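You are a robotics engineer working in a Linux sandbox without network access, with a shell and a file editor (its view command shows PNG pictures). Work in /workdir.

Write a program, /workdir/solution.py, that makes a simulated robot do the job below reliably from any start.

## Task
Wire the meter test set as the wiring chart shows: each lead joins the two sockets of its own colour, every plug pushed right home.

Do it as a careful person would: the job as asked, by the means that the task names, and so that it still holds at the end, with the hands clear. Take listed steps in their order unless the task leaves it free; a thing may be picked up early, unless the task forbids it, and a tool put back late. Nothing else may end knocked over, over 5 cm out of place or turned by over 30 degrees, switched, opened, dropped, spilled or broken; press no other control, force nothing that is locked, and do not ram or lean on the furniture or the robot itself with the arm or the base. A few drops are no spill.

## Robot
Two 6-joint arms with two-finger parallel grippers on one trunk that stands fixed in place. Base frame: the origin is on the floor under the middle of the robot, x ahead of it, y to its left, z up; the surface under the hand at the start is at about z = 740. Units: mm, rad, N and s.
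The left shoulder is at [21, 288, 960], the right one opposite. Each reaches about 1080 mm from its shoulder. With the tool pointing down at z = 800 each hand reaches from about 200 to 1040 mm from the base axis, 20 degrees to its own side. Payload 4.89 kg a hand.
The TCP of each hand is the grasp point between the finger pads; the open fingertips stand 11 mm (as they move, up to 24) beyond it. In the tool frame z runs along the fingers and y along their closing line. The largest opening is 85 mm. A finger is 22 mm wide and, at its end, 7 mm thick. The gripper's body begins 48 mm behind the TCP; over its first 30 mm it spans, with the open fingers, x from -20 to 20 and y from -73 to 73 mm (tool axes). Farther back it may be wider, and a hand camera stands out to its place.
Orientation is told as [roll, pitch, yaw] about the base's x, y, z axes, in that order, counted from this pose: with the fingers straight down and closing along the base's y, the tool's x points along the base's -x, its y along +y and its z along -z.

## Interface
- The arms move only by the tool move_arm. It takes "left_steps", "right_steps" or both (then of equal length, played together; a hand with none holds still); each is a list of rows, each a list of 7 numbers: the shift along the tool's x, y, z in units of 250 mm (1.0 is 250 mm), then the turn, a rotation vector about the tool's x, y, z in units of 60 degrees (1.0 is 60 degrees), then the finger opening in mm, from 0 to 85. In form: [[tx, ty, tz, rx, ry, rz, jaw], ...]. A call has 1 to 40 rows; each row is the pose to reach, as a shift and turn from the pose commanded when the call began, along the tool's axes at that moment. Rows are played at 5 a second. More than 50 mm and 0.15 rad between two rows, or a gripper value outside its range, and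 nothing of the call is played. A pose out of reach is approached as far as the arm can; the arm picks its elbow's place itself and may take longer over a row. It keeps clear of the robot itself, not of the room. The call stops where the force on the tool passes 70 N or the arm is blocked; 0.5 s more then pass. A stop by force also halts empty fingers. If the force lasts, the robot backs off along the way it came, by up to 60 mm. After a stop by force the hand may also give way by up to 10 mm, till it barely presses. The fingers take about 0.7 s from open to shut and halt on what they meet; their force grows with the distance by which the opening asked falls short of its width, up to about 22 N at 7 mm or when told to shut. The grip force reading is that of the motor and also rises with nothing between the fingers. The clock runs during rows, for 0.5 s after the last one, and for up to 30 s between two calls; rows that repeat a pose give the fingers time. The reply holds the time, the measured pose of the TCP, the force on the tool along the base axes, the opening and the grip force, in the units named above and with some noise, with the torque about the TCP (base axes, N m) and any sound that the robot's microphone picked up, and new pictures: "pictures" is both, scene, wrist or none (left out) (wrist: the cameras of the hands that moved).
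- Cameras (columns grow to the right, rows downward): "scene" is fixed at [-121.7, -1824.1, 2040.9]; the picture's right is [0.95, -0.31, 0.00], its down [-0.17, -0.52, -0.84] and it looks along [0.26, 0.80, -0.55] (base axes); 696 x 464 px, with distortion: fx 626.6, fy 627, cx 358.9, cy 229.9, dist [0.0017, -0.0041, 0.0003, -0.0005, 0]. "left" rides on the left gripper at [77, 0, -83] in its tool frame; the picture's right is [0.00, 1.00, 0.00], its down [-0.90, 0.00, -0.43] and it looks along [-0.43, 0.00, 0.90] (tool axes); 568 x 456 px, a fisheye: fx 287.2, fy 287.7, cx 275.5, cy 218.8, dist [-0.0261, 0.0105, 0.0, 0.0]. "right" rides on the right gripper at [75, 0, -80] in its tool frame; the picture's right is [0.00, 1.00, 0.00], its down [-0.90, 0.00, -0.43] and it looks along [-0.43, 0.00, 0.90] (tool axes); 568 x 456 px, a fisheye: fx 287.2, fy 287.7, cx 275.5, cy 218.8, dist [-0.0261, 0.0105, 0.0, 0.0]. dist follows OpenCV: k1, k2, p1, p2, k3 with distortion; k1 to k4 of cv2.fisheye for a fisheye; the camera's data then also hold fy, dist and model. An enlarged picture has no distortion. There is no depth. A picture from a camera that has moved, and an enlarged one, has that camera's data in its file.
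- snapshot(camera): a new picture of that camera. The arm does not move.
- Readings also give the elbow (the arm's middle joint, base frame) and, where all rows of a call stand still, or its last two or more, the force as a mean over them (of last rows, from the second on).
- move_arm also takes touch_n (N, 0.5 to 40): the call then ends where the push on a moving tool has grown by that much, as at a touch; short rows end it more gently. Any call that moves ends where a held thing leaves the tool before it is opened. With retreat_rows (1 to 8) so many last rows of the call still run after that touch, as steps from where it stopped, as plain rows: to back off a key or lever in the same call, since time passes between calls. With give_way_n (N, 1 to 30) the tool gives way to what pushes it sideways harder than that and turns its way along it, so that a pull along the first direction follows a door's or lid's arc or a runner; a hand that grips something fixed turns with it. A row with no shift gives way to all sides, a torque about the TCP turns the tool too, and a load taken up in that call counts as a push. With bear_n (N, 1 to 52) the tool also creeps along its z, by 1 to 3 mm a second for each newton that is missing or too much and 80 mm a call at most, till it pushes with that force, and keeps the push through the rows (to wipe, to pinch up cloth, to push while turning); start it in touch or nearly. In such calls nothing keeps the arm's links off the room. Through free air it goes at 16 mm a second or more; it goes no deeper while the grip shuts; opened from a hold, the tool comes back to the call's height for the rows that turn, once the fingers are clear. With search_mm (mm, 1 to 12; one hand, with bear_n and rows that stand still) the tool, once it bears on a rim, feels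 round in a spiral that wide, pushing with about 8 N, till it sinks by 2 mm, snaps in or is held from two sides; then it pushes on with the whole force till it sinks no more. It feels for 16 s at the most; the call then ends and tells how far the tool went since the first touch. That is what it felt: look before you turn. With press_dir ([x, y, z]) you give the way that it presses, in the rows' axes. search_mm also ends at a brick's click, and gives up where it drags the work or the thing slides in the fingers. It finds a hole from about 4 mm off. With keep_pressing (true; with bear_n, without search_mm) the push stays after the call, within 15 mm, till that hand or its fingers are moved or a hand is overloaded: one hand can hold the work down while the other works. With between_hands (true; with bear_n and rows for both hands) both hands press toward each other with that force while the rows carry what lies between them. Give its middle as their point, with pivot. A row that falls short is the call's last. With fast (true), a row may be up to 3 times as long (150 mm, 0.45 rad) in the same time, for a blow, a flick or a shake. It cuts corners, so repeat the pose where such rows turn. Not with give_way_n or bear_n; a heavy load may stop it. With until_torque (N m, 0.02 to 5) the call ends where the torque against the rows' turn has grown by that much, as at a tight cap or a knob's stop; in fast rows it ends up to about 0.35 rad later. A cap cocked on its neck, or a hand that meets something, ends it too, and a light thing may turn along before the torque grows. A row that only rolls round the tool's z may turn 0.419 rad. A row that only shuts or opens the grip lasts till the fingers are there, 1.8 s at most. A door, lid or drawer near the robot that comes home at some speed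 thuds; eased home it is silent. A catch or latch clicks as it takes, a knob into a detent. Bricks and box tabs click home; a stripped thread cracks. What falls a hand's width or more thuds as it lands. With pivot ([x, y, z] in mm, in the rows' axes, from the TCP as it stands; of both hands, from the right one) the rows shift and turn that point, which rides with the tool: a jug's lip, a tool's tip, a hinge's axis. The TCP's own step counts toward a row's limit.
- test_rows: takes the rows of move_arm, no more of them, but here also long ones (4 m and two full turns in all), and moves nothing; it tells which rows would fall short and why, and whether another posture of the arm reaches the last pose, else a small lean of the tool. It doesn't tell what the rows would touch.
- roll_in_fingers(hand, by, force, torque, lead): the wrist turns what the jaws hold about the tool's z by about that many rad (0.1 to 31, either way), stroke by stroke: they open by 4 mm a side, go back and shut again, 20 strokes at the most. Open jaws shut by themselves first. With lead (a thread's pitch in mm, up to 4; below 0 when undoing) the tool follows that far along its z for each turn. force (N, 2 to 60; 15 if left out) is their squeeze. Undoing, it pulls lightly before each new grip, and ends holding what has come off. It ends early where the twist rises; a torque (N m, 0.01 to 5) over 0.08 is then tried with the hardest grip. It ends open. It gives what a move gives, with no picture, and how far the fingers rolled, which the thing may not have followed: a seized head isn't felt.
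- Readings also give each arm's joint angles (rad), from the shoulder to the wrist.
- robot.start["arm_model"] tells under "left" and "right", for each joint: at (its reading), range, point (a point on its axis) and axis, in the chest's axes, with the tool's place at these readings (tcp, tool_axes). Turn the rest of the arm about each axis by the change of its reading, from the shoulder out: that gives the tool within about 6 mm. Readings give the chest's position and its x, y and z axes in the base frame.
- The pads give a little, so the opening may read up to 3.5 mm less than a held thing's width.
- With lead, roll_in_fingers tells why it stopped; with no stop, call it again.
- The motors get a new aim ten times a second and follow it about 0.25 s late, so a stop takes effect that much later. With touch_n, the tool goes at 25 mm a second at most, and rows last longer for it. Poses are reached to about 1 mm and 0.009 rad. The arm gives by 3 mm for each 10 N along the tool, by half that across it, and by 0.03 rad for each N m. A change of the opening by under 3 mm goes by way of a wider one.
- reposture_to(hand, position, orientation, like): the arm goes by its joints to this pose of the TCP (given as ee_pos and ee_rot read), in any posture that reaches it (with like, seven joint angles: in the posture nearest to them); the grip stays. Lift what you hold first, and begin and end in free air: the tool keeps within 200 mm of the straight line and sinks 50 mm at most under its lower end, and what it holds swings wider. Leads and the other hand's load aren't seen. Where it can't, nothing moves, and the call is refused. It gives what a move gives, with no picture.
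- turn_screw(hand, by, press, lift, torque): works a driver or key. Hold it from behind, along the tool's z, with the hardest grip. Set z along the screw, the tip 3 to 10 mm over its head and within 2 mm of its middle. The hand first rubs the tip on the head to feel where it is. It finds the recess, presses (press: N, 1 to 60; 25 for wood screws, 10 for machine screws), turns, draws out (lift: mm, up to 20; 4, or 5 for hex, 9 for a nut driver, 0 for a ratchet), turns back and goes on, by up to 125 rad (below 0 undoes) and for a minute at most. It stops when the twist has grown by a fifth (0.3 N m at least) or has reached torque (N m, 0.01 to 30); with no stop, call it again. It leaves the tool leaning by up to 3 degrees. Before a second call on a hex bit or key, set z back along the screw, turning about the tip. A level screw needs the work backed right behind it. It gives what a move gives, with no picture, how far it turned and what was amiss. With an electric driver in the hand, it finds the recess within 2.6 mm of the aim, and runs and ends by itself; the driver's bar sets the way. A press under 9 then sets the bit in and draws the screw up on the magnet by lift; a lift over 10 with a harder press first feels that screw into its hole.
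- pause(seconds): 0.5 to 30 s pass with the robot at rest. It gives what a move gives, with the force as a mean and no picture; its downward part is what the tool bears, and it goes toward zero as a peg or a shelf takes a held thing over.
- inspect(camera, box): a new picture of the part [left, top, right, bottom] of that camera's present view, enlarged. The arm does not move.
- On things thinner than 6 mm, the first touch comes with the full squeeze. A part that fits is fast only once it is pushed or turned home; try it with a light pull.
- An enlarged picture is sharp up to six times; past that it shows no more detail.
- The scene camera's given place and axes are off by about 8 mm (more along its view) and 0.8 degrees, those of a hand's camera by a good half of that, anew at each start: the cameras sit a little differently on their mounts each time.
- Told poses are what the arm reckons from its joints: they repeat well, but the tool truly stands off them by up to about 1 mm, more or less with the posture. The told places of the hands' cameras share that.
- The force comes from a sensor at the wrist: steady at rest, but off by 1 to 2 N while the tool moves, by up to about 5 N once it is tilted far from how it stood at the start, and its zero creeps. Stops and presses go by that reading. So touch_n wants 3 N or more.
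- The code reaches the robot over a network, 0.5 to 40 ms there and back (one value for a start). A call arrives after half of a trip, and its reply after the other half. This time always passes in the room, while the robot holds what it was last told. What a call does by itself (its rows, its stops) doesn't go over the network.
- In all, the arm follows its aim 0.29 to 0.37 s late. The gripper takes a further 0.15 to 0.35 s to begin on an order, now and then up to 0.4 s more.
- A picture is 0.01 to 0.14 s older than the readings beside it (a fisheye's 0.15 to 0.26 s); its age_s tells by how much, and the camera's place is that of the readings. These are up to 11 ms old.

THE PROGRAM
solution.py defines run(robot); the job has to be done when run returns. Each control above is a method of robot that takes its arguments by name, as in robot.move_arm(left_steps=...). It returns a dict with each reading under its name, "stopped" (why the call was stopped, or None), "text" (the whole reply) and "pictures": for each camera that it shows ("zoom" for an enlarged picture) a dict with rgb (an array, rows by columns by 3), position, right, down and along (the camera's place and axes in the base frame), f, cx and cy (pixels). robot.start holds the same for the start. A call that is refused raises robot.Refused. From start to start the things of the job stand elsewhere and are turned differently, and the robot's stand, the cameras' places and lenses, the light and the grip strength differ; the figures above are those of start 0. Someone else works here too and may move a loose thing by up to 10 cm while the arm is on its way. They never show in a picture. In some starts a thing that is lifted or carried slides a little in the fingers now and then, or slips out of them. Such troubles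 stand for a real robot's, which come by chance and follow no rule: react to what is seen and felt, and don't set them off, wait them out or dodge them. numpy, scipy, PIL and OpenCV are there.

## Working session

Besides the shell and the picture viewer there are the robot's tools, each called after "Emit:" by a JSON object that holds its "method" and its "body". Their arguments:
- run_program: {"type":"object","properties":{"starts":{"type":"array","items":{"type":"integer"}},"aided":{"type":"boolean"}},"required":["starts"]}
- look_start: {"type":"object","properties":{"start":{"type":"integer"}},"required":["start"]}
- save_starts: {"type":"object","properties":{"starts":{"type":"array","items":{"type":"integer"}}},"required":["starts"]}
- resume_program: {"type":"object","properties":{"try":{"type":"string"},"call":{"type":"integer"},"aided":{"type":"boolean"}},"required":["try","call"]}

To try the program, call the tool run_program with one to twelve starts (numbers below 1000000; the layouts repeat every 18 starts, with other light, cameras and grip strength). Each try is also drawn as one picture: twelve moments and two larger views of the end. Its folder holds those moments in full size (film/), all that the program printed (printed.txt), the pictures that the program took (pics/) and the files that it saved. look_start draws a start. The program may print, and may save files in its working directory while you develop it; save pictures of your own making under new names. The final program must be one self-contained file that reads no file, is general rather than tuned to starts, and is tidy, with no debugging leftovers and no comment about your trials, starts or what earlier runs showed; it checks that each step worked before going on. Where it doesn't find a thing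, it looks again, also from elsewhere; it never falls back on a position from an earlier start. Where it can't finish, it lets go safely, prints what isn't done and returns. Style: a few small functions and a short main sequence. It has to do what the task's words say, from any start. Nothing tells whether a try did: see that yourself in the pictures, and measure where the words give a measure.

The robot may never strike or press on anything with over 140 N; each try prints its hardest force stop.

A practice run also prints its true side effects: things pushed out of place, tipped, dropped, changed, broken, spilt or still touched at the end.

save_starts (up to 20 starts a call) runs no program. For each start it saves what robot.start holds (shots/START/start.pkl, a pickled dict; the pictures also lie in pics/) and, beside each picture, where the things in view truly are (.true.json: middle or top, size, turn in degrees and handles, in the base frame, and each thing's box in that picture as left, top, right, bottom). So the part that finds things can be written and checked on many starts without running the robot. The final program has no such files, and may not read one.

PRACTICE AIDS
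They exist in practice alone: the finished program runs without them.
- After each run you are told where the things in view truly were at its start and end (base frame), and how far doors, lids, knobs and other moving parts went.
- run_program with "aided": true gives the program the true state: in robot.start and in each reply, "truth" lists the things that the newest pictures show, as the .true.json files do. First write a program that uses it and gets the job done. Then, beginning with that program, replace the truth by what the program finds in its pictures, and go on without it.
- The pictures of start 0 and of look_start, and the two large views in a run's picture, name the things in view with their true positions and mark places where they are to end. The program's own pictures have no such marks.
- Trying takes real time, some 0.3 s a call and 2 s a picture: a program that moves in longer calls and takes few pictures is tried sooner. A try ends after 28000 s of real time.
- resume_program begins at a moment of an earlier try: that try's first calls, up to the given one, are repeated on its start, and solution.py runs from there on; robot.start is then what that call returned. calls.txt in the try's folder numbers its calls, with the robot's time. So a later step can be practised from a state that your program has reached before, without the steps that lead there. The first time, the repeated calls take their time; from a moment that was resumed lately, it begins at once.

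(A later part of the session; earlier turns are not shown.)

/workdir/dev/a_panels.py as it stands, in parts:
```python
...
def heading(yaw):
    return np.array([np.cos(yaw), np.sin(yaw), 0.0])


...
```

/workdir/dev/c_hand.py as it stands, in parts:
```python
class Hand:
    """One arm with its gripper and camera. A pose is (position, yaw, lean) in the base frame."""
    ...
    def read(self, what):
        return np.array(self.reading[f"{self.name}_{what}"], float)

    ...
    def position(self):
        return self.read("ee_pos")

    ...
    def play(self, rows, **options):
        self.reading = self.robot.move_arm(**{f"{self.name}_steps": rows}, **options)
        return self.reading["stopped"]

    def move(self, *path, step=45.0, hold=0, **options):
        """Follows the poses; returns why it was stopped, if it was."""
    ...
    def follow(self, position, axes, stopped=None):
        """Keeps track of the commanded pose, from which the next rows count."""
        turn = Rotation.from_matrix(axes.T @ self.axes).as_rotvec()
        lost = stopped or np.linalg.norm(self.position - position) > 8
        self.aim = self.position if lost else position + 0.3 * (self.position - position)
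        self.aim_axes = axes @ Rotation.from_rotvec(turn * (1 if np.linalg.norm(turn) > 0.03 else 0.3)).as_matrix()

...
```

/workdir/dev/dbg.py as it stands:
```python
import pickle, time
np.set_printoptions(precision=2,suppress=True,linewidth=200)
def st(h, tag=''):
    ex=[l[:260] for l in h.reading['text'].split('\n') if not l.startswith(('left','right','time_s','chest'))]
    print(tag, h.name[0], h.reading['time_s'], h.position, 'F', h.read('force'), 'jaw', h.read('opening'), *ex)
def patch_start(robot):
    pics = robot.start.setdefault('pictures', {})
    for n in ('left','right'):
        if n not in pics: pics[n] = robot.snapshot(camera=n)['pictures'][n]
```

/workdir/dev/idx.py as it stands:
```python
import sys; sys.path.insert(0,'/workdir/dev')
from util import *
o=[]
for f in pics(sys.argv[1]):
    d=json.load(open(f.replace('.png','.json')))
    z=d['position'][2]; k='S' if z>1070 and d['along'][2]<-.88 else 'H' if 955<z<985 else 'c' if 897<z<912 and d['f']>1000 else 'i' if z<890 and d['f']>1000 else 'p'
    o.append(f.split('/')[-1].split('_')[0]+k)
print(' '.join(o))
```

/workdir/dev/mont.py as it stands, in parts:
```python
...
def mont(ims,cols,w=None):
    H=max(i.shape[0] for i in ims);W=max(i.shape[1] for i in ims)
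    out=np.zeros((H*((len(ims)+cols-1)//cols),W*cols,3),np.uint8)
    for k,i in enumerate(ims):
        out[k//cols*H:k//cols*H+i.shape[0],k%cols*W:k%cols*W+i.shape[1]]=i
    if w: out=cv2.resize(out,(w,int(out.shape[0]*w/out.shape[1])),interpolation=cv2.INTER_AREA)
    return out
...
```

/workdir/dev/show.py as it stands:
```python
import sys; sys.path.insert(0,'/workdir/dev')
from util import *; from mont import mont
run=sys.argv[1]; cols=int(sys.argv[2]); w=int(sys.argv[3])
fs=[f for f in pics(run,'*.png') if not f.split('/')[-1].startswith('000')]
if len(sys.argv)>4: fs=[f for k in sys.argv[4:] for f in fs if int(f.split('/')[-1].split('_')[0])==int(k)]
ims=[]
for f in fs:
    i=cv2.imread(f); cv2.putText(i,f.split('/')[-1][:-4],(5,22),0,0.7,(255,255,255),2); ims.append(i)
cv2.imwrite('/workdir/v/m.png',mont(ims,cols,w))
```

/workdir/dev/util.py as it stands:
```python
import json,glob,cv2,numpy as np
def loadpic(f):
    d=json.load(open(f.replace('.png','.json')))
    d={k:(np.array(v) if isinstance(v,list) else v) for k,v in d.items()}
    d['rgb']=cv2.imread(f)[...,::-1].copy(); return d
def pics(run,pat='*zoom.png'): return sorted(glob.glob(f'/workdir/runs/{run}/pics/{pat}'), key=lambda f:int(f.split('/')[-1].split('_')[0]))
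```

View /workdir/start0/pics/000_scene.png

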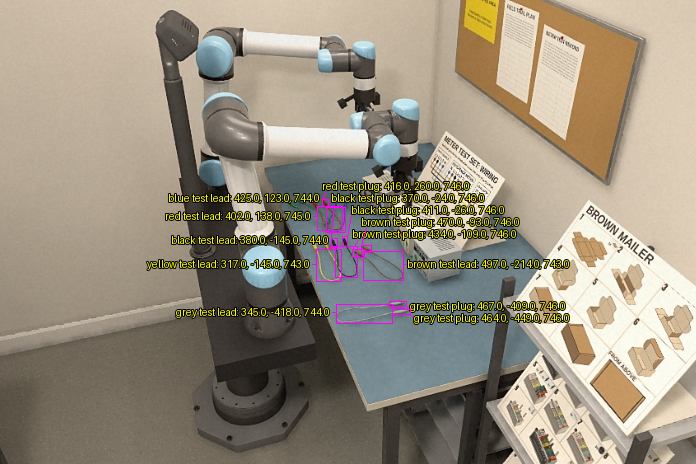

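```bash
cd /workdir && ls runs/008_start0 runs/008_start0/film && for r in 008_start0 008_start5 008_start13 008_start14; do echo $r; python3 dev/idx.py $r; done; cat runs/008_start14/printed.txt | cut -c1-260 | head -70
```

```text
runs/008_start0:
cal.pkl
calls.txt
film
film.png
pics
printed.txt
solution.py

runs/008_start0/film:
00_0s.png
01_24s.png
02_51s.png
03_77s.png
04_110s.png
05_143s.png
06_181s.png
07_227s.png
08_290s.png
09_341s.png
10_423s.png
11_503s.png
008_start0
006p 008p 010p 013p 015H 017p 020H 024p 026p 029p 031p 033H 036p 038H 042S 045H 052c 055p 057i 063p 065S 069H 077c 079p 081i 087p 089S 092H 099c 101p 103i 109p 111S 114H 121c 123p 125i 131p 133S 135H 142c 145p 147i 153p 155S 157S 160H 162S 164H 166S 169H 171S 173H 180c 182p 184i 190p 192S 195H 202c 204p 206i 212p 214S 216H 223c 225p 227i 233p 235S 237H 244c 247S 249H 256c 259S 261H 268c 272S 275H 281i 286S 289H 295i 300S 303p 310c 314S 317H 323i 327S 329H 335c 337p 339i 344p 347S 349H 355c 357p 359i 365p
008_start5
006p 008p 010p 013p 015H 017p 020H 024p 026p 028p 031p 033H 035p 038H 043S 046H 053c 056p 058i 064p 066S 069H 076c 078p 081i 087p 089S 092H 099c 101p 104i 110p 112S 115H 122c 124p 126i 132p 134S 136H 139S 141H 148c 150p 152i 158p 160S 162H 164S 167S 170S 173S 176H 182c 184p 187i 192p 194S 197H 203c 205p 207i 213p 215S 217H 224c 227S 229H 236c 238p 240i 246p 248S 251H 258c 260p 262i 267p 270S 273H 279c 281p 283i 289p 291S 293H 299c 301p 303i 309p 312S 315H 321c 323p 325i 331p 333S 336H 342c 344p 347i 352p
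008_start13
006p 008p 010p 013p 015H 017p 020H 024p 027p 029p 031p 034H 036p 038H 042S 045H 052c 055p 057i 063p 065S 069H 077c 079p 081i 087p 089S 092H 099c 101p 103i 109p 111S 114H 121c 123p 125i 131p 133S 135H 142c 145p 147i 153p 155S 157H 159S 162H 164S 166H 168S 171H 177c 180p 182i 187p 190S 192H 199c 201p 203i 208p 211S 214H 216S 218H 221S 223H 225S 227H 231S 233H 239c 241p 244i 249p 251S 255H 261c 263p 265i 271p 273S 275H 281c 283p 285i 291p 293S 295H 302c 304p 306i 311p
008_start14
006p 008p 010p 013p 015H 017p 020H 024p 026p 028p 031p 033H 035p 038H 042S 044H 052c 054p 056i 062p 064S 068H 076c 078p 080i 086p 088S 091H 098c 100p 103i 109p 111S 114H 121c 123p 125i 131p 133S 135H 142c 145p 147i 153p 155S 157H 160S 162H 164S 167H 169S 171H 178c 180p 182i 188p 190S 193H 200c 202p 204i 210p 212S 214H 221c 223p 225i 230p 233S 235H 241c 244p 246i 251p 254S 257H 263c 265p 267i 273p 275S 278H 285c 287p 289i 295p 297S 299H 305c 307p 309i 315p 317S 319H 325c 327p 330i 335p
0.9663419 0.9744552 0.9439772
left [-7.85 -0.27  1.57] [-0.39  0.27 -0.05] {'meter': array([591.88, -55.79, 781.02,   0.02]), 'source': array([613.76, 172.3 , 781.01,   0.16]), 'load': array([ 577.72, -258.32,  781.06,   -0.07])} 0.09993530858153936
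right [-2.4  -6.58  2.2 ] [-0.41  0.15  0.11] {'meter': array([591.79, -57.75, 780.08,   0.01]), 'source': array([614.79, 170.71, 780.08,   0.15]), 'load': array([ 576.88, -260.14,  780.12,   -0.08])} 0.07716049698722954
brown survey [(0.89, array([475.88, -25.79]), 90), (0.88, array([435.88, -24.79]), 90), (0.52, array([435.88, -52.79]), 270), (0.51, array([472.88, -53.79]), 260)]
  near right [(0.94, array([-38.,   0.]), -2), (0.93, array([ 1.5, -2. ]), -2)]
  down r 53.3 [437.7 -31.9 766.2] F [-0.1  0.2 -0.2] jaw 21.8
  carried r 58.3 [452.1   8.4 834.8] F [-1.2 -0.2 -0.8] jaw 11.5
  depth [16.48 -0.1   3.45] r 68.4 [568.2   9.8 803.8] F [-2.1  0.8 -0.3] jaw 11.5 the right tool went since the first touch: [13.6, 0.0, 3.4] stopped in row 3 (right hand): it sank and bears again, or is held from two sides; the commanded pose is now the meas
brown survey [(0.91, array([476.88, -27.79]), 50), (0.57, array([361.88, -48.79]), 290), (0.54, array([458.88, -49.79]), 230), (0.5, array([542.88,  15.21]), 0)]
  near left [(0.93, array([4.42, 2.16]), -2), (0.72, array([11.82, 10.97]), 0)]
  down l 83.5 [477.4 -29.7 766.1] F [0.2 0.1 1. ] jaw 21.8
  carried l 87.7 [467.8 200.2 835.4] F [ 0.4 -0.5  0.5] jaw 11.5
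  depth [18.89 -1.3   2.32] l 98.4 [586.  218.2 803.6] F [-1.2  0.4  0.9] jaw 11.5 the left tool went since the first touch: [14.3, 0.8, 2.9] stopped in row 3 (left hand): it sank and bears again, or is held from two sides; the commanded pose is now the measur
blue survey [(0.82, array([448.88, 258.21]), 80), (0.81, array([487.88, 248.21]), 80), (0.5, array([397.88, 106.21]), 260)]
  near left [(0.96, array([-35.51,   8.8 ]), -4), (0.94, array([ 3.85, -1.19]), -4)]
  down l 110.5 [451.3 250.8 766.1] F [ 0.3 -0.1  0.6] jaw 22.4
  carried l 115.0 [484.3 100.5 836.3] F [0.2 0.1 0. ] jaw 11.5
  depth [18.86 -0.26  2.02] l 124.3 [601.9 118.5 803.3] F [-1.1 -0.7  0.5] jaw 11.5 the left tool went since the first touch: [10.6, 2.2, 1.0] heard: snap stopped in row 3 (left hand): it sank and bears again, or is held from two sides; the commanded pose is n
blue survey [(0.89, array([490.88, 247.21]), 80), (0.53, array([483.88, 132.21]), 270)]
  near left [(0.94, array([ 1.71, -1.82]), 0), (0.74, array([3.36, 7.53]), 0)]
  down l 136.3 [491.5 239.3 766.2] F [0.7 0.  1.3] jaw 22.4
  carried l 141.2 [450.   43.6 836.2] F [0.8 0.8 0.2] jaw 11.5
  depth [17.49 -1.28  2.11] l 149.0 [568.4  44.5 803.4] F [-0.1 -0.2  0.6] jaw 11.5 the left tool went since the first touch: [12.7, 0.1, 1.3] heard: snap stopped in row 3 (left hand): it sank and bears again, or is held from two sides; the commanded pose is n
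black survey [(0.63, array([239.88,  -4.79]), 270), (0.62, array([364.88, -43.79]), 90), (0.59, array([408.88, -44.79]), 80), (0.57, array([230.88,   1.21]), 270)]
  near left [(0.74, array([2.5, 3.5]), -2), (0.6, array([42.5,  0.5]), -2)]
  down l 161.0 [367.5 -46.9 768.4] F [0.3 0.  1. ] jaw 22.4
  carried l 166.1 [451.2 -24.2 836.1] F [-0.3  0.1  0.3] jaw 11.5
  depth [18.09 -1.71  4.51] l 177.0 [570.3 -23.9 805.8] F [-0.5  1.6 -0.1] jaw 11.5 the left tool went since the first touch: [14.3, -1.4, 4.1] stopped in row 3 (left hand): it sank and bears again, or is held from two sides; the commanded pose is now the meas
black survey [(0.64, array([239.88,  -5.79]), 270), (0.62, array([418.88, -44.79]), 40), (0.57, array([231.88,  22.21]), 90), (0.54, array([327.88, -56.79]), 270)]
  near left []
black survey [(0.64, array([243.88,  -6.79]), 270), (0.62, array([422.88, -45.79]), 40), (0.6, array([231.88,   1.21]), 270), (0.54, array([331.88, -57.79]), 270)]
  near left []
black survey [(0.63, array([242.88,  -6.79]), 270), (0.62, array([421.88, -44.79]), 40), (0.61, array([231.88,   1.21]), 270), (0.53, array([330.88, -57.79]), 270)]
  near left []
red survey [(0.88, array([369.88, 276.21]), 90), (0.87, array([409.88, 280.21]), 90), (0.54, array([410.88, 252.21]), 270), (0.54, array([372.88, 248.21]), 280)]
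  near left [(0.98, array([-41. ,  -8.5]), 6), (0.97, array([-1., -4.]), 6)]
  down l 210.4 [370.5 266.  765.1] F [0.8 0.1 1.6] jaw 22.4
  carried l 215.6 [451.5 -92.8 837.2] F [1.  1.  0.8] jaw 11.5
  depth [16.42 -0.39  1.21] l 231.6 [569.9 -90.6 802.5] F [-1.4 -0.7  0.7] jaw 11.5 the left tool went since the first touch: [5.8, 1.2, 0.3] heard: snap stopped in row 3 (left hand): it sank and bears again, or is held from two sides; the commanded pose is no
red survey [(0.9, array([416.88, 234.21]), 80), (0.51, array([413.88, 206.21]), 270)]
  near right [(0.97, array([ 3.74, -4.72]), 4), (0.79, array([4.4 , 4.81]), 4)]
  down r 247.2 [420.7 223.3 765.8] F [-0.2  0.1 -0.4] jaw 22.4
  carried r 253.0 [ 436.8 -249.8  834.8] F [-0.3  0.3 -0.6] jaw 11.5
  depth [17.46  0.67  3.01] r 263.5 [ 555.4 -257.8  803.4] F [-1.   0.9 -0.7] jaw 11.5 the right tool went since the first touch: [14.1, -0.2, 3.1] stopped in row 3 (right hand): it sank and bears again, or is held from two sides; the commanded pose is now the
yellow survey [(0.98, array([296.88, -28.79]), 90), (0.89, array([338.88, -28.79]), 90), (0.56, array([335.88, -56.79]), 260), (0.53, array([299.88, -56.79]), 280)]
  near right [(0.78, array([ 3.5, -1. ]), -4), (0.73, array([-39.5,  -1. ]), 0)]
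  down r 276.2 [341.7 -36.  768.1] F [-0.2 -0.1  0.9] jaw 22.4
  carried r 281.2 [ 454.2 -127.7  835.2] F [-0.2  1.4 -0.6] jaw 12.2
  depth [14.36  0.11  0.95] r 288.6 [ 568.1 -126.   801.3] F [-0.9  0.8 -0.6] jaw 12.2 the right tool went since the first touch: [5.4, 0.1, 0.9] stopped in row 3 (right hand): it sank and bears again, or is held from two sides; the commanded pose is now the m
yellow survey [(0.96, array([290.88, -29.79]), 110), (0.56, array([ 405.88, -208.79]), 220), (0.54, array([ 472.88, -156.79]), 200), (0.53, array([ 544.88, -134.79]), 10)]
  near right [(0.86, array([ 3.03, -1.02]), 2), (0.7, array([-0.22,  7.9 ]), 0)]
  down r 301.4 [296.2 -36.1 765.2] F [-1.   1.5 -0.3] jaw 22.4
  carried r 307.5 [ 435.4 -284.3  834.7] F [ 0.1  0.1 -0.4] jaw 11.5
  depth [19.43  0.32  2.71] r 316.1 [ 554.7 -292.2  803.1] F [-1.6  0.6 -0.5] jaw 11.5 the right tool went since the first touch: [15.8, -0.6, 2.6] heard: snap stopped in row 3 (right hand): it sank and bears again, or is held from two sides; the commanded pos
green survey [(0.94, array([295.88, 297.21]), 90), (0.93, array([335.88, 297.21]), 90), (0.53, array([333.88, 269.21]), 260), (0.5, array([298.88, 269.21]), 280)]
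  near left [(0.96, array([-41.5,   4. ]), 0), (0.93, array([-1.,  4.]), 0)]
  down l 330.8 [294.7 295.1 766.2] F [0.  0.1 1.2] jaw 22.4
  carried l 337.1 [ 455.2 -160.8  836.1] F [0.7 0.4 0.3] jaw 11.5
  depth [17.31 -1.32  0.91] l 344.7 [ 572.1 -159.5  802.2] F [ 2.3 -0.2  0. ] jaw 11.5 the left tool went since the first touch: [15.1, -1.1, 0.8] heard: snap stopped in row 3 (left hand): it sank and bears again, or is held from two sides; the commanded pose 
green survey [(0.9, array([365.88, 186.21]), 110), (0.51, array([371.88, 158.21]), 280)]
  near right [(0.94, array([ 3.93, -4.95]), -4), (0.74, array([1.62, 4.31]), -4)]
  down r 362.4 [371.6 176.  765.9] F [-0.4 -0.6 -0.4] jaw 22.4
  carried r 368.0 [ 439.6 -215.9  835.9] F [-0.2  0.7 -1. ] jaw 11.5
  depth [18.86  0.38  1.71] r 380.6 [ 559.4 -224.3  802.1] F [-2.3  1.  -0.8] jaw 11.5 the right tool went since the first touch: [7.1, -0.4, 1.2] heard: snap stopped in row 3 (right hand): it sank and bears again, or is held from two sides; the commanded pose
grey survey [(0.84, array([ 502.88, -424.79]), 20), (0.8, array([ 516.88, -462.79]), 20), (0.67, array([ 231.88, -563.79]), 270), (0.67, array([ 241.88, -565.79]), 270)]
  near right [(0.85, array([-11.84,  39.85]), 2), (0.84, array([2.18, 1.32]), 0)]
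  down r 391.4 [ 499.2 -425.3  766.4] F [-0.1  0.4 -0.8] jaw 22.4
  carried r 396.7 [452.6 -60.  834.6] F [-0.2  0.4 -1. ] jaw 11.5
  depth [20.07 -0.46  3.15] r 407.5 [572.8 -58.5 803.5] F [ 0.2  0.6 -1.6] jaw 11.5 the right tool went since the first touch: [15.3, -0.1, 3.8] heard: snap stopped in row 3 (right hand): it sank and bears again, or is held from two sides; the commanded pose i
grey survey [(0.78, array([ 480.88, -383.79]), 280), (0.67, array([ 241.88, -563.79]), 270), (0.67, array([ 231.88, -563.79]), 270), (0.53, array([ 475.88, -355.79]), 100)]
```

```bash
cd /workdir && python3 dev/show.py 008_start14 3 1500 42 44 52 54 56 62 297 299 305 307 309 315 && ls runs/008_start14/film
```

```text
00_0s.png
01_26s.png
02_45s.png
03_76s.png
04_106s.png
05_124s.png
06_158s.png
07_188s.png
08_244s.png
09_309s.png
10_364s.png
11_442s.png
```

View /workdir/v/m.png

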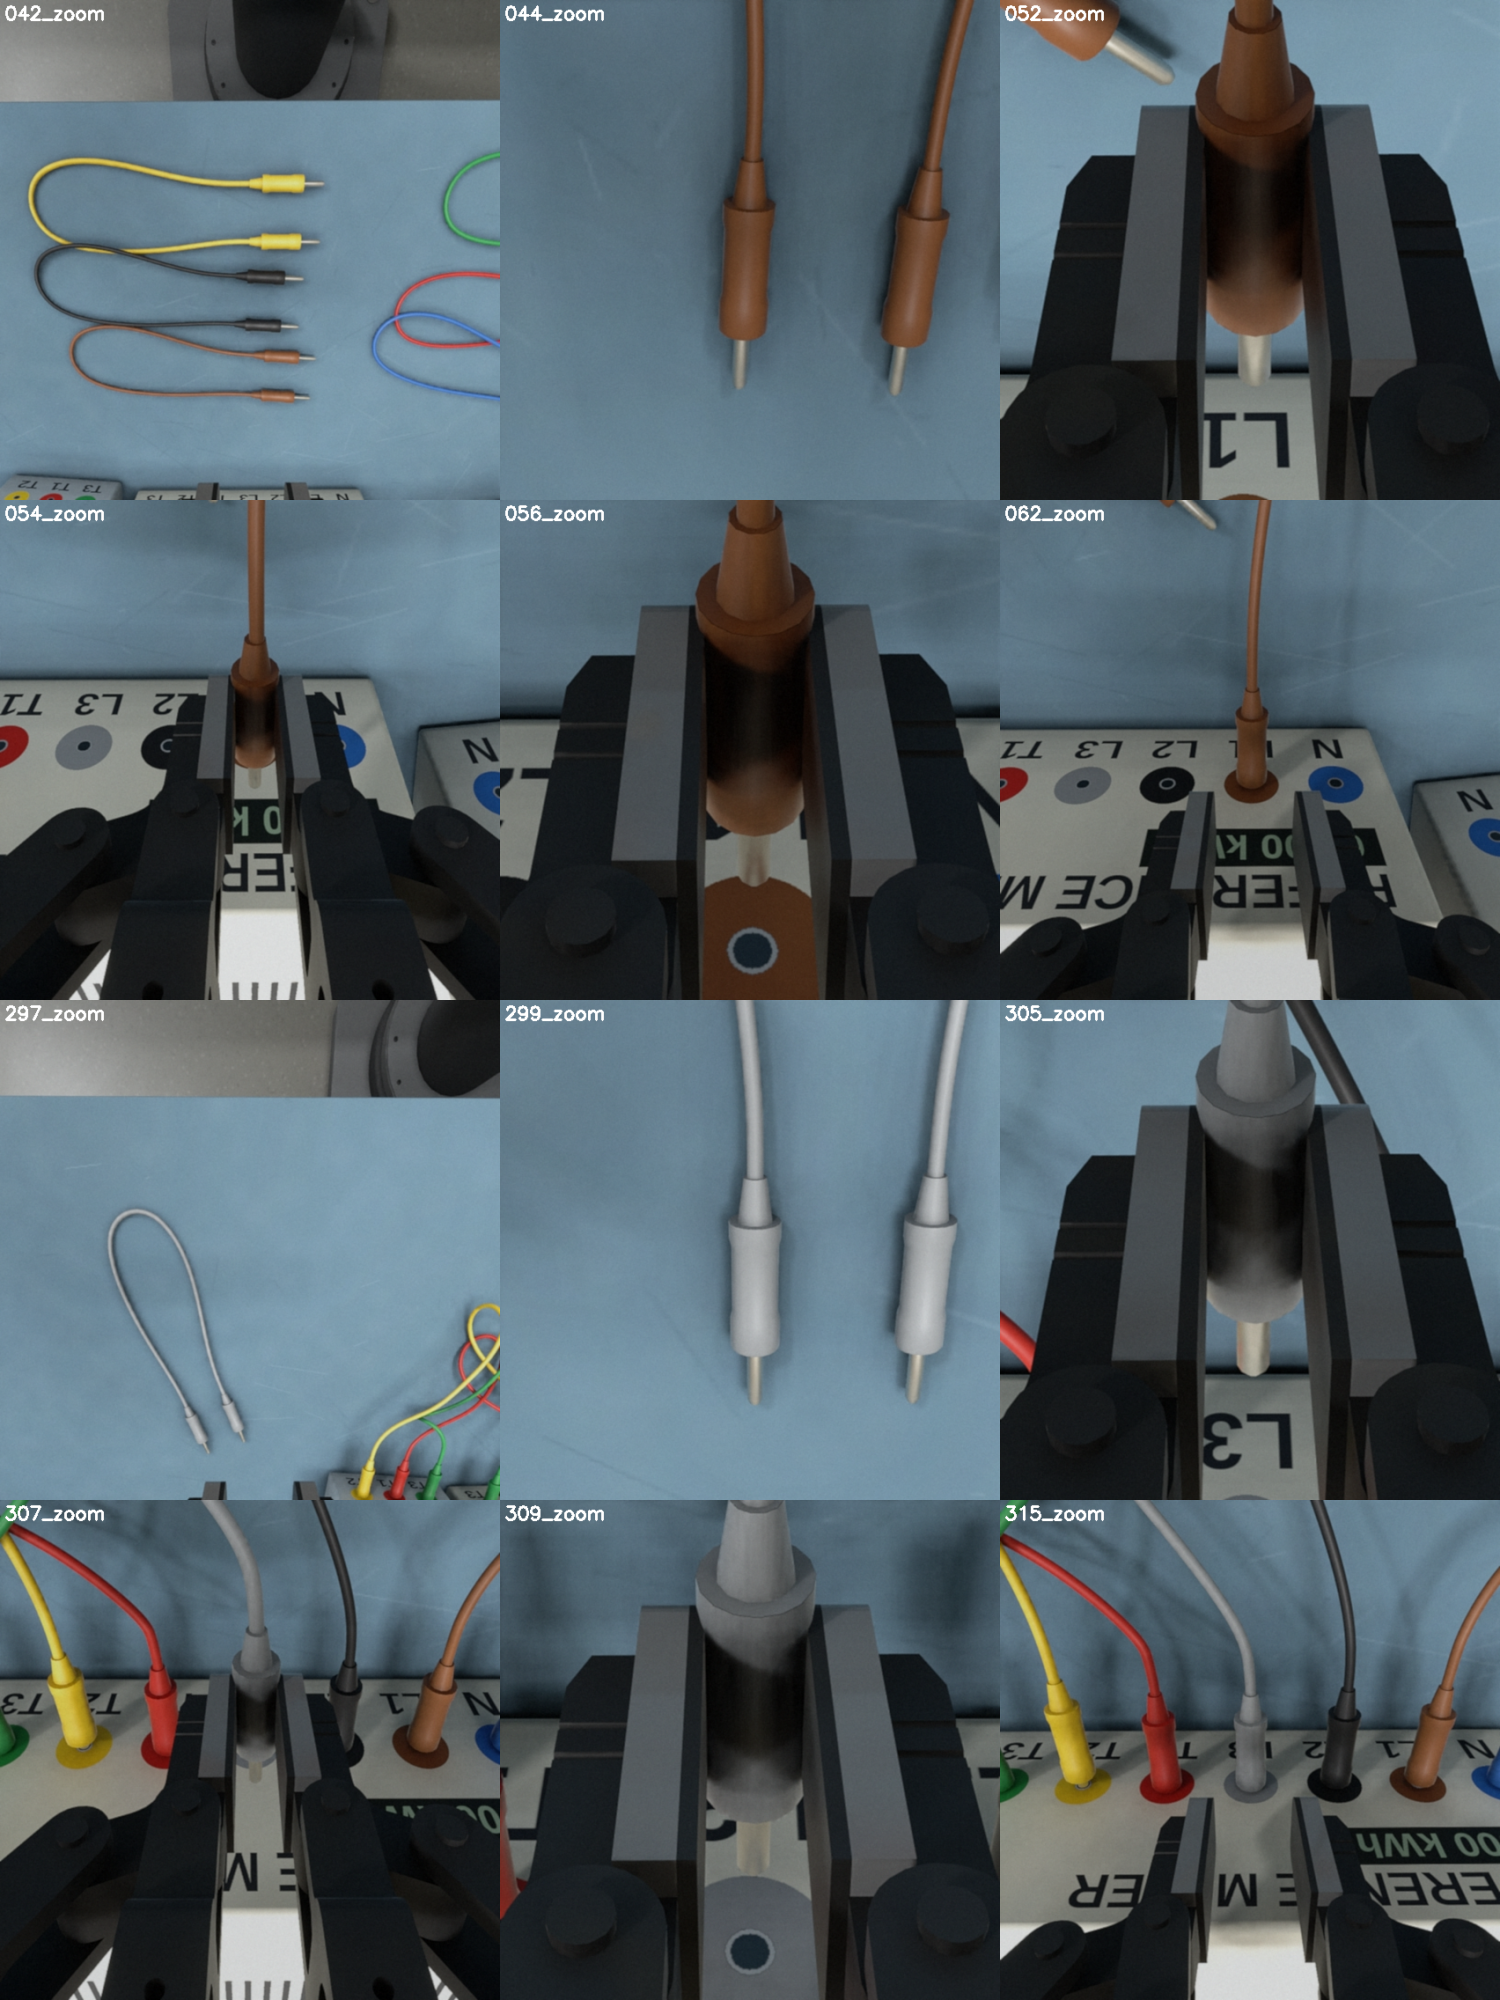

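```bash
cd /workdir && sed -n 44,66p runs/008_start14/calls.txt | cut -c1-200; grep -n "bear" runs/008_start14/calls.txt | cut -c1-160; cat dev/e5.py; for r in 008_start0 008_start5 008_start13; do grep -a "depth" runs/$r/printed.txt | sed -e 's/the .* tool went since the first touch//' -e 's/stopped in row.*hand)//' | cut -c1-150; echo; done
```

```text
44 59.6 s move_arm
45 59.6 s inspect
46 61.1 s move_arm
47 61.1 s inspect
48 61.9 s move_arm
49 68.4 s move_arm
50 69.6 s move_arm
51 70.7 s move_arm
52 70.7 s inspect
53 72.5 s move_arm
54 72.5 s inspect
55 75.7 s move_arm
56 79.0 s move_arm
57 79.1 s inspect
58 80.4 s move_arm
59 82.6 s move_arm
60 83.5 s move_arm
61 84.7 s move_arm
62 87.7 s move_arm
63 87.7 s inspect
64 89.0 s move_arm
65 89.0 s inspect
66 90.4 s move_arm
def run(robot):
    patch_start(robot)
    L = Hand(robot,'left'); L.jaw = 0.0
    L.mount = np.r_[-5.415,1.434,6.765,np.radians([0.42,0.078,0.387])]
    meter = np.array([607.532, -56.795, 783.196,  -0.09])
    box = lambda: L.position + np.array([[-45,-15,20],[25,15,20],[25,-15,10]]) @ L.axes.T
    s = socket_places('meter', meter)[1]; B = tool_axes(meter[3], 0.15); n = heading(meter[3])
    p = s - n*36 - B @ [0,0,20.5]
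    for d in (-3,-1,1,3,5,7,9,11,13,15,17,19,21,23):
        L.move((p+n*d, B), hold=2); print(d, (L.position-p)@[n,leftward(meter[3]),UP] if 0 else np.array([n,leftward(meter[3]),UP])@(L.position-p), end=' '); st(L)
        if d in (-1,5,23): L.look(box())
    L.grip(22); st(L); L.look(box())
    L.move((L.position+UP*40-n*10, B)); L.look()
  depth [19.09 -0.04  0.99] r 76.9 [593.2  11.9 802.9] F [-1.3  0.8  1. ] jaw 11.5 : [6.9, -0.1, 0.4] heard: snap : it sank and bears again, or is hel
  depth [17.94 -0.3   0.33] l 109.5 [552.7 209.3 803.3] F [-1.5  0.2 -0.6] jaw 11.5 : [6.8, 1.7, 1.5] heard: snap : it sank and bears again, or is hel
  depth [18.67 -0.25  0.63] l 135.5 [579.4 110.9 803.6] F [-2.3 -0.7 -0.9] jaw 11.5 : [6.6, 2.0, 1.0] heard: snap : it sank and bears again, or is hel
  depth [16.52 -0.42 -0.45] l 161.7 [594.3  46.2 802.6] F [-1.3  0.6 -0.1] jaw 11.5 : [7.4, -0.6, 0.4] : it sank and bears again, or is held from two 
  depth [21.46 -0.35 -0.45] l 190.4 [593.1 -21.9 802.6] F [-2.3  0.  -0.2] jaw 12.0 : [6.6, -0.6, 0.6] heard: snap : it sank and bears again, or is he
  depth [20.   -0.56  0.95] l 243.0 [585.5 -89.7 804. ] F [-1.9  0.4 -0.6] jaw 12.0 : [6.9, -0.6, 1.1] heard: snap : it sank and bears again, or is he
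  depth [20.48 -0.05  1.59] r 275.7 [ 581.7 -281.3  802.8] F [-1.9  0.2 -0.3] jaw 12.0 : [11.3, 0.9, 0.9] heard: snap : it sank and bears again, or is
  depth [17.14  0.03  1.09] r 303.9 [ 580.  -123.4  803. ] F [-1.  -0.4 -0.4] jaw 11.5 : [5.8, -0.4, 0.7] heard: snap : it sank and bears again, or is
  depth [19.92 -0.01  1.59] r 468.8 [588.4 -55.9 803.5] F [-0.8 -0.5 -0.2] jaw 11.5 : [12.1, -0.9, 1.1] : it sank and bears again, or is held from two
  depth [16.86 -0.29  1.93] r 496.6 [568.5 142.9 803.3] F [-1.3  0.3  0.2] jaw 11.5 : [11.9, 3.1, 1.2] : it sank and bears again, or is held from two 

  depth [17.71  0.69  0.76] l 76.6 [765.3 161.9 803.5] F [-0.9  0.1  0. ] jaw 11.5 : [5.1, -0.5, 0.5] heard: snap : it sank and bears again, or is hel
  depth [17.81  0.93  0.91] l 101.7 [723.5 359.7 804.3] F [0.7 0.5 0.2] jaw 12.0 : [9.1, -0.1, 0.9] : it sank and bears again, or is held from two sid
  depth [17.05  0.94  1.01] l 128.3 [722.9 257.7 804.4] F [ 0.5 -0.4  0. ] jaw 11.5 : [9.2, 0.0, 0.6] heard: snap : it sank and bears again, or is hel
  depth [ 3.07 -7.39  8.06] l 171.3 [753.9 189.4 810.8] F [-6.9 -0.3 -2.2] jaw 11.5 : [0.7, -2.5, 1.5] stops so far: 1, the hardest at 70 N
  depth [20.83  0.82  0.46] l 206.6 [764.3 127.9 803.2] F [-1.6 -0.2 -0.5] jaw 12.0 : [6.9, -1.0, 0.6] heard: snap stops so far: 1, the hardest at 70 
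  depth [17.27  0.39  0.66] l 253.2 [752.5  60.4 803.4] F [-1.7 -0.1  0.2] jaw 11.5 : [6.6, -1.0, 0.6] heard: snap stops so far: 1, the hardest at 70 
  depth [19.28  0.42  1.75] l 281.1 [ 760.6 -130.6  803.7] F [-1.9 -0.1 -0.1] jaw 12.0 : [14.6, -0.2, 1.0] heard: snap stops so far: 1, the hardest at
  depth [18.92  0.13  0.16] l 326.9 [750.   26.2 802.9] F [-0.6 -0.9 -0.5] jaw 12.0 : [5.2, -1.3, 0.5] heard: snap stops so far: 1, the hardest at 70 
  depth [22.   -0.24  2.12] r 358.8 [ 763.5 -164.5  803. ] F [-1.4 -0.1 -0.2] jaw 11.5 : [6.9, -0.1, 1.2] heard: snap stops so far: 1, the hardest at 
  depth [16.75  0.63  1.36] l 387.9 [743.8  -6.8 804.1] F [ 0.  -1.1  0. ] jaw 11.5 : [8.8, -1.2, 0.9] stops so far: 1, the hardest at 70 N : it sank 
  depth [18.81  0.02  1.05] l 421.9 [760.2 -97.  803. ] F [ 1.8 -1.3  0. ] jaw 11.5 : [6.6, -0.8, 0.5] heard: snap stops so far: 1, the hardest at 70 
  depth [18.54  0.63  1.91] r 454.0 [757.4  94.7 803. ] F [-0.8  0.4  0.6] jaw 11.5 : [5.5, -0.8, 0.5] heard: snap stops so far: 1, the hardest at 70 
  depth [22.1   1.23  0.71] l 488.6 [727.9 292.  804.1] F [ 0.6 -1.6 -0.5] jaw 11.5 : [6.2, 0.1, 0.4] heard: snap stops so far: 1, the hardest at 70 N

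  depth [18.01  0.2   1.21] r 71.0 [579.9  13.1 802.7] F [-2.1  0.8 -0.2] jaw 11.5 : [6.3, -0.2, 1.1] heard: snap : it sank and bears again, or is hel
  depth [20.56 -1.27 -0.04] l 107.2 [557.7 215.8 802.8] F [-1.5 -0.1 -0.9] jaw 11.5 : [7.1, -0.5, 0.4] heard: snap : it sank and bears again, or is he
  depth [19.76 -0.   -0.04] l 136.6 [560.5 115.1 802.8] F [-1.2  0.   0. ] jaw 12.0 : [7.3, 0.3, 0.6] heard: snap : it sank and bears again, or is hel
  depth [10.91 -2.07  0.68] l 165.0 [575.   45.5 802.9] F [0.1 0.5 0.2] jaw 11.5 : [7.7, -2.5, 0.1] : it sank and bears again, or is held from two sid
  depth [19.87 -0.05  0.68] l 191.9 [578.5 -21.  802.9] F [-1.7  0.6 -0.1] jaw 11.5 : [6.7, 0.0, 0.6] heard: snap : it sank and bears again, or is hel
  depth [20.42 -0.54  0.98] l 241.9 [573.4 -89.3 803.2] F [-1.2  0.4 -0.3] jaw 11.5 : [6.7, -0.7, 1.0] heard: snap : it sank and bears again, or is he
  depth [20.74 -0.14 -0.53] l 273.1 [ 572.3 -269.5  802.3] F [-1.7  0.2 -0.4] jaw 11.5 : [16.8, 0.0, -1.2] heard: snap : it sank and bears again, or i
  depth [20.01 -0.41  1.18] l 336.3 [ 567.4 -156.9  803.4] F [-1.4 -0.1  0.1] jaw 11.5 : [6.8, -0.4, 1.2] heard: snap : it sank and bears again, or is
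  depth [17.99  0.04  2.13] r 368.2 [ 570.8 -235.1  803.4] F [-2.5 -0.8  0.7] jaw 11.5 : [15.7, 0.2, 2.2] heard: snap : it sank and bears again, or is
  depth [18.97 -0.04  1.41] r 394.2 [575.4 -55.  802.9] F [-3.4  0.4  0. ] jaw 11.5 : [6.6, -0.4, 0.9] heard: snap : it sank and bears again, or is he
  depth [20.51 -0.64  0.28] r 428.4 [560.9 148.8 802. ] F [-1.7 -0.8  0.2] jaw 11.5 : [6.8, 0.0, 0.1] heard: snap : it sank and bears again, or is hel
```

View /workdir/runs/008_start14/film.png

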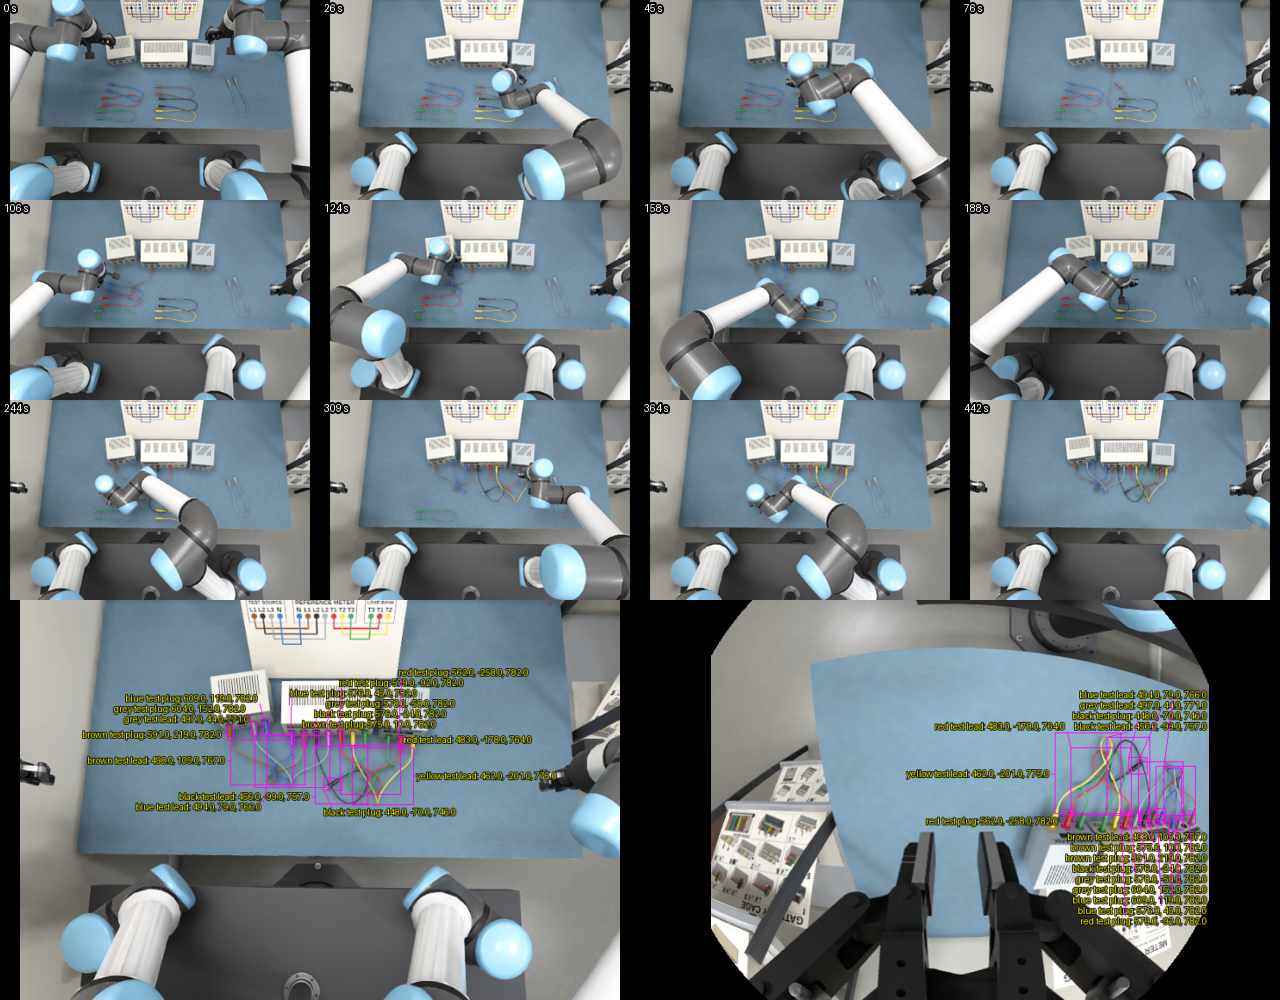

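```bash
cd /workdir && cat > dev/e6.py <<'EOF'
FINGER_REACH, WRIST_OFFSET, MIN_SPAN, MAX_SPAN, MAX_TWIST, CLEAR_Z, LEAN = 24.0, 134.0, 230.0, 890.0, 2.9, 890.0, 0.15
def run(robot):
    patch_start(robot)
    h = Hand(robot,'right'); h.jaw = 0.0
    h.mount = np.r_[-2.4,-6.58,2.2,np.radians([-0.41,0.15,0.11])]
    pan = np.array([591.79, -57.75, 780.08, 0.012]); n = heading(pan[3]); p = h.position.copy()
    def sweep(ds, tag):
        out=[]
        for d in ds:
            h.move((p+n*d, pan[3], LEAN), hold=2)
            t=h.reading['text']
            out.append('%.1f:%.1f%s'%((h.position-p)@n, -h.read('force')@n, '*'+t.split('heard:')[1].split('\n')[0] if 'heard' in t else ''))
        print(tag, ' '.join(out))
    sweep([0,-1,-2,-3,-4,-5,-6,-8,-10,-12,-14], 'out')
    sweep([-12,-10,-8,-6,-5,-4,-3,-2,-1,0,1,2,3,4], 'in')
    sweep([2,0,-1,-2,-3,-4,-5,-6,-8,-10], 'out')
    sweep([-8,-6,-5,-4,-3,-2,-1,0,1,2,3,4], 'in')
    sweep([2,0,-1,-2,-3,-4,-5,-6,-8,-10], 'out')
    for f in (6,8,10,12,15):
        h.play([[0.]*7]*8, bear_n=f, press_dir=(n @ h.aim_axes).tolist())
        print(f, round((h.position-p)@n,1), end=' '); st(h); h.follow(h.position, h.aim_axes, True)
EOF
cat dev/a_panels.py dev/b_bench.py dev/c_hand.py dev/dbg.py dev/e6.py > solution.py
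```

```text
(no output)
```

Emit:
{"method": "resume_program", "body": {"try": "008_start14", "call": 49}}

```text
start 14: the program ran to its end; ended at 150 s after 64 calls; force stops 0; side effects: ts brown a is still touched; picture: runs/009_start14/film.png
truly, at the start (base frame, mm): brown test lead middle [446.0, -145.0, 743.0]; brown test plug middle [437.0, -24.0, 746.0], turned -3.0 degrees; brown test plug middle [477.0, -26.0, 746.0], turned -3.0 degrees; black test lead middle [378.0, -162.0, 744.0]; black test plug middle [367.0, -40.0, 746.0], turned -2.0 degrees; black test plug middle [408.0, -42.0, 746.0], turned -2.0 degrees; grey test lead middle [398.0, -481.0, 744.0]; grey test plug middle [505.0, -423.0, 746.0], turned -70.0 degrees; grey test plug middle [519.0, -461.0, 746.0], turned -70.0 degrees; blue test lead middle [441.0, 137.0, 744.0]; blue test plug middle [453.0, 258.0, 746.0], turned -14.0 degrees; blue test plug middle [493.0, 248.0, 746.0], turned -14.0 degrees; red test lead middle [396.0, 156.0, 743.0]; red test plug middle [369.0, 275.0, 746.0], turned 5.0 degrees; red test plug middle [410.0, 278.0, 746.0], turned 5.0 degrees; yellow test lead middle [317.0, -150.0, 743.0]
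truly, at the end (base frame, mm): brown test lead middle [425.0, -11.0, 759.0]; brown test plug middle [578.0, 10.0, 783.0], turned -91.0 degrees; brown test plug middle [483.0, -26.0, 746.0], turned -43.0 degrees; black test lead middle [378.0, -162.0, 745.0]; black test plug middle [368.0, -40.0, 746.0], turned -2.0 degrees; black test plug middle [408.0, -42.0, 746.0], turned -3.0 degrees; grey test lead middle [398.0, -481.0, 744.0]; grey test plug middle [505.0, -423.0, 746.0], turned -70.0 degrees; grey test plug middle [519.0, -461.0, 746.0], turned -70.0 degrees; blue test lead middle [441.0, 137.0, 744.0]; blue test plug middle [453.0, 258.0, 746.0], turned -14.0 degrees; blue test plug middle [493.0, 248.0, 746.0], turned -14.0 degrees; red test lead middle [396.0, 156.0, 743.0]; red test plug middle [369.0, 275.0, 746.0], turned 5.0 degrees; red test plug middle [410.0, 278.0, 746.0], turned 5.0 degrees; yellow test lead middle [317.0, -150.0, 743.0]
out -0.8:4.2 -0.9:1.2 -0.9:-2.1 -1.0:-5.7 -4.1:-3.5 -4.1:-3.3 -6.7:-2.3 -7.8:-3.2 -10.4:-1.9 -11.8:-2.1 -14.6:-0.4
in -14.2:4.7 -10.4:2.6 -9.2:3.4 -5.7:2.9 -5.6:3.4 -4.6:3.9 -3.6:6.0 -3.1:7.8 -2.4:10.5 -0.5:8.9 1.0:8.1* snap 1.4:8.2 1.8:11.1 1.9:15.2
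out 1.9:12.5 1.7:6.0 1.7:0.9 1.6:-1.6 1.4:-7.3 -1.3:-7.6 -2.2:-10.5 -4.4:-8.5 -8.9:-4.7 -10.6:-3.0
in -10.9:2.7* pop -8.2:3.8 -6.7:4.3 -6.4:6.9 -5.1:10.8 -4.4:13.8 -3.1:15.6 -0.0:11.9* snap 0.1:15.4 0.2:19.0 0.3:21.6 1.7:23.0
out 1.7:17.7 1.6:14.9 1.5:10.0 1.5:3.6 1.5:-2.0 1.2:-7.4 -1.4:-7.7 -5.7:-3.0 -7.4:-3.7 -10.6:-1.3* pop
6 -7.6  r 140.8 [560.7  10.  803.1] F [-3.7 -3.1 -5.3] jaw 11.5
8 -3.9  r 143.1 [564.4   9.9 803. ] F [-6.9 -3.5 -4.7] jaw 11.5
10 -2.5  r 145.3 [565.8   9.9 803.2] F [-7.7 -4.3 -5.5] jaw 11.5
12 0.7  r 147.5 [569.    9.9 803. ] F [-8.4 -3.8 -4.6] jaw 11.5 heard: snap
15 2.0  r 149.7 [570.3  10.  803. ] F [-16.1  -4.4  -2. ] jaw 11.5
```

```bash
cd /workdir
python3 - <<'EOF'
import sys; sys.path.insert(0,'dev')
from util import *; from mont import mont
ims=[]
for run,ks in (('008_start0',[42,192,235,286]),('008_start5',[43,134,194,312]),('008_start13',[42,155,211,214]),('008_start14',[155,190,275,317])):
    for k in ks:
        f=f'runs/{run}/pics/{k:03d}_zoom.png'; i=cv2.imread(f); cv2.putText(i,f'{run[4:]} {k}',(5,22),0,0.7,(255,255,255),2); ims.append(i)
print(ims[0].shape)
cv2.imwrite('v/m.png',mont(ims,4,1800))
EOF
```

```text
(568, 568, 3)
```

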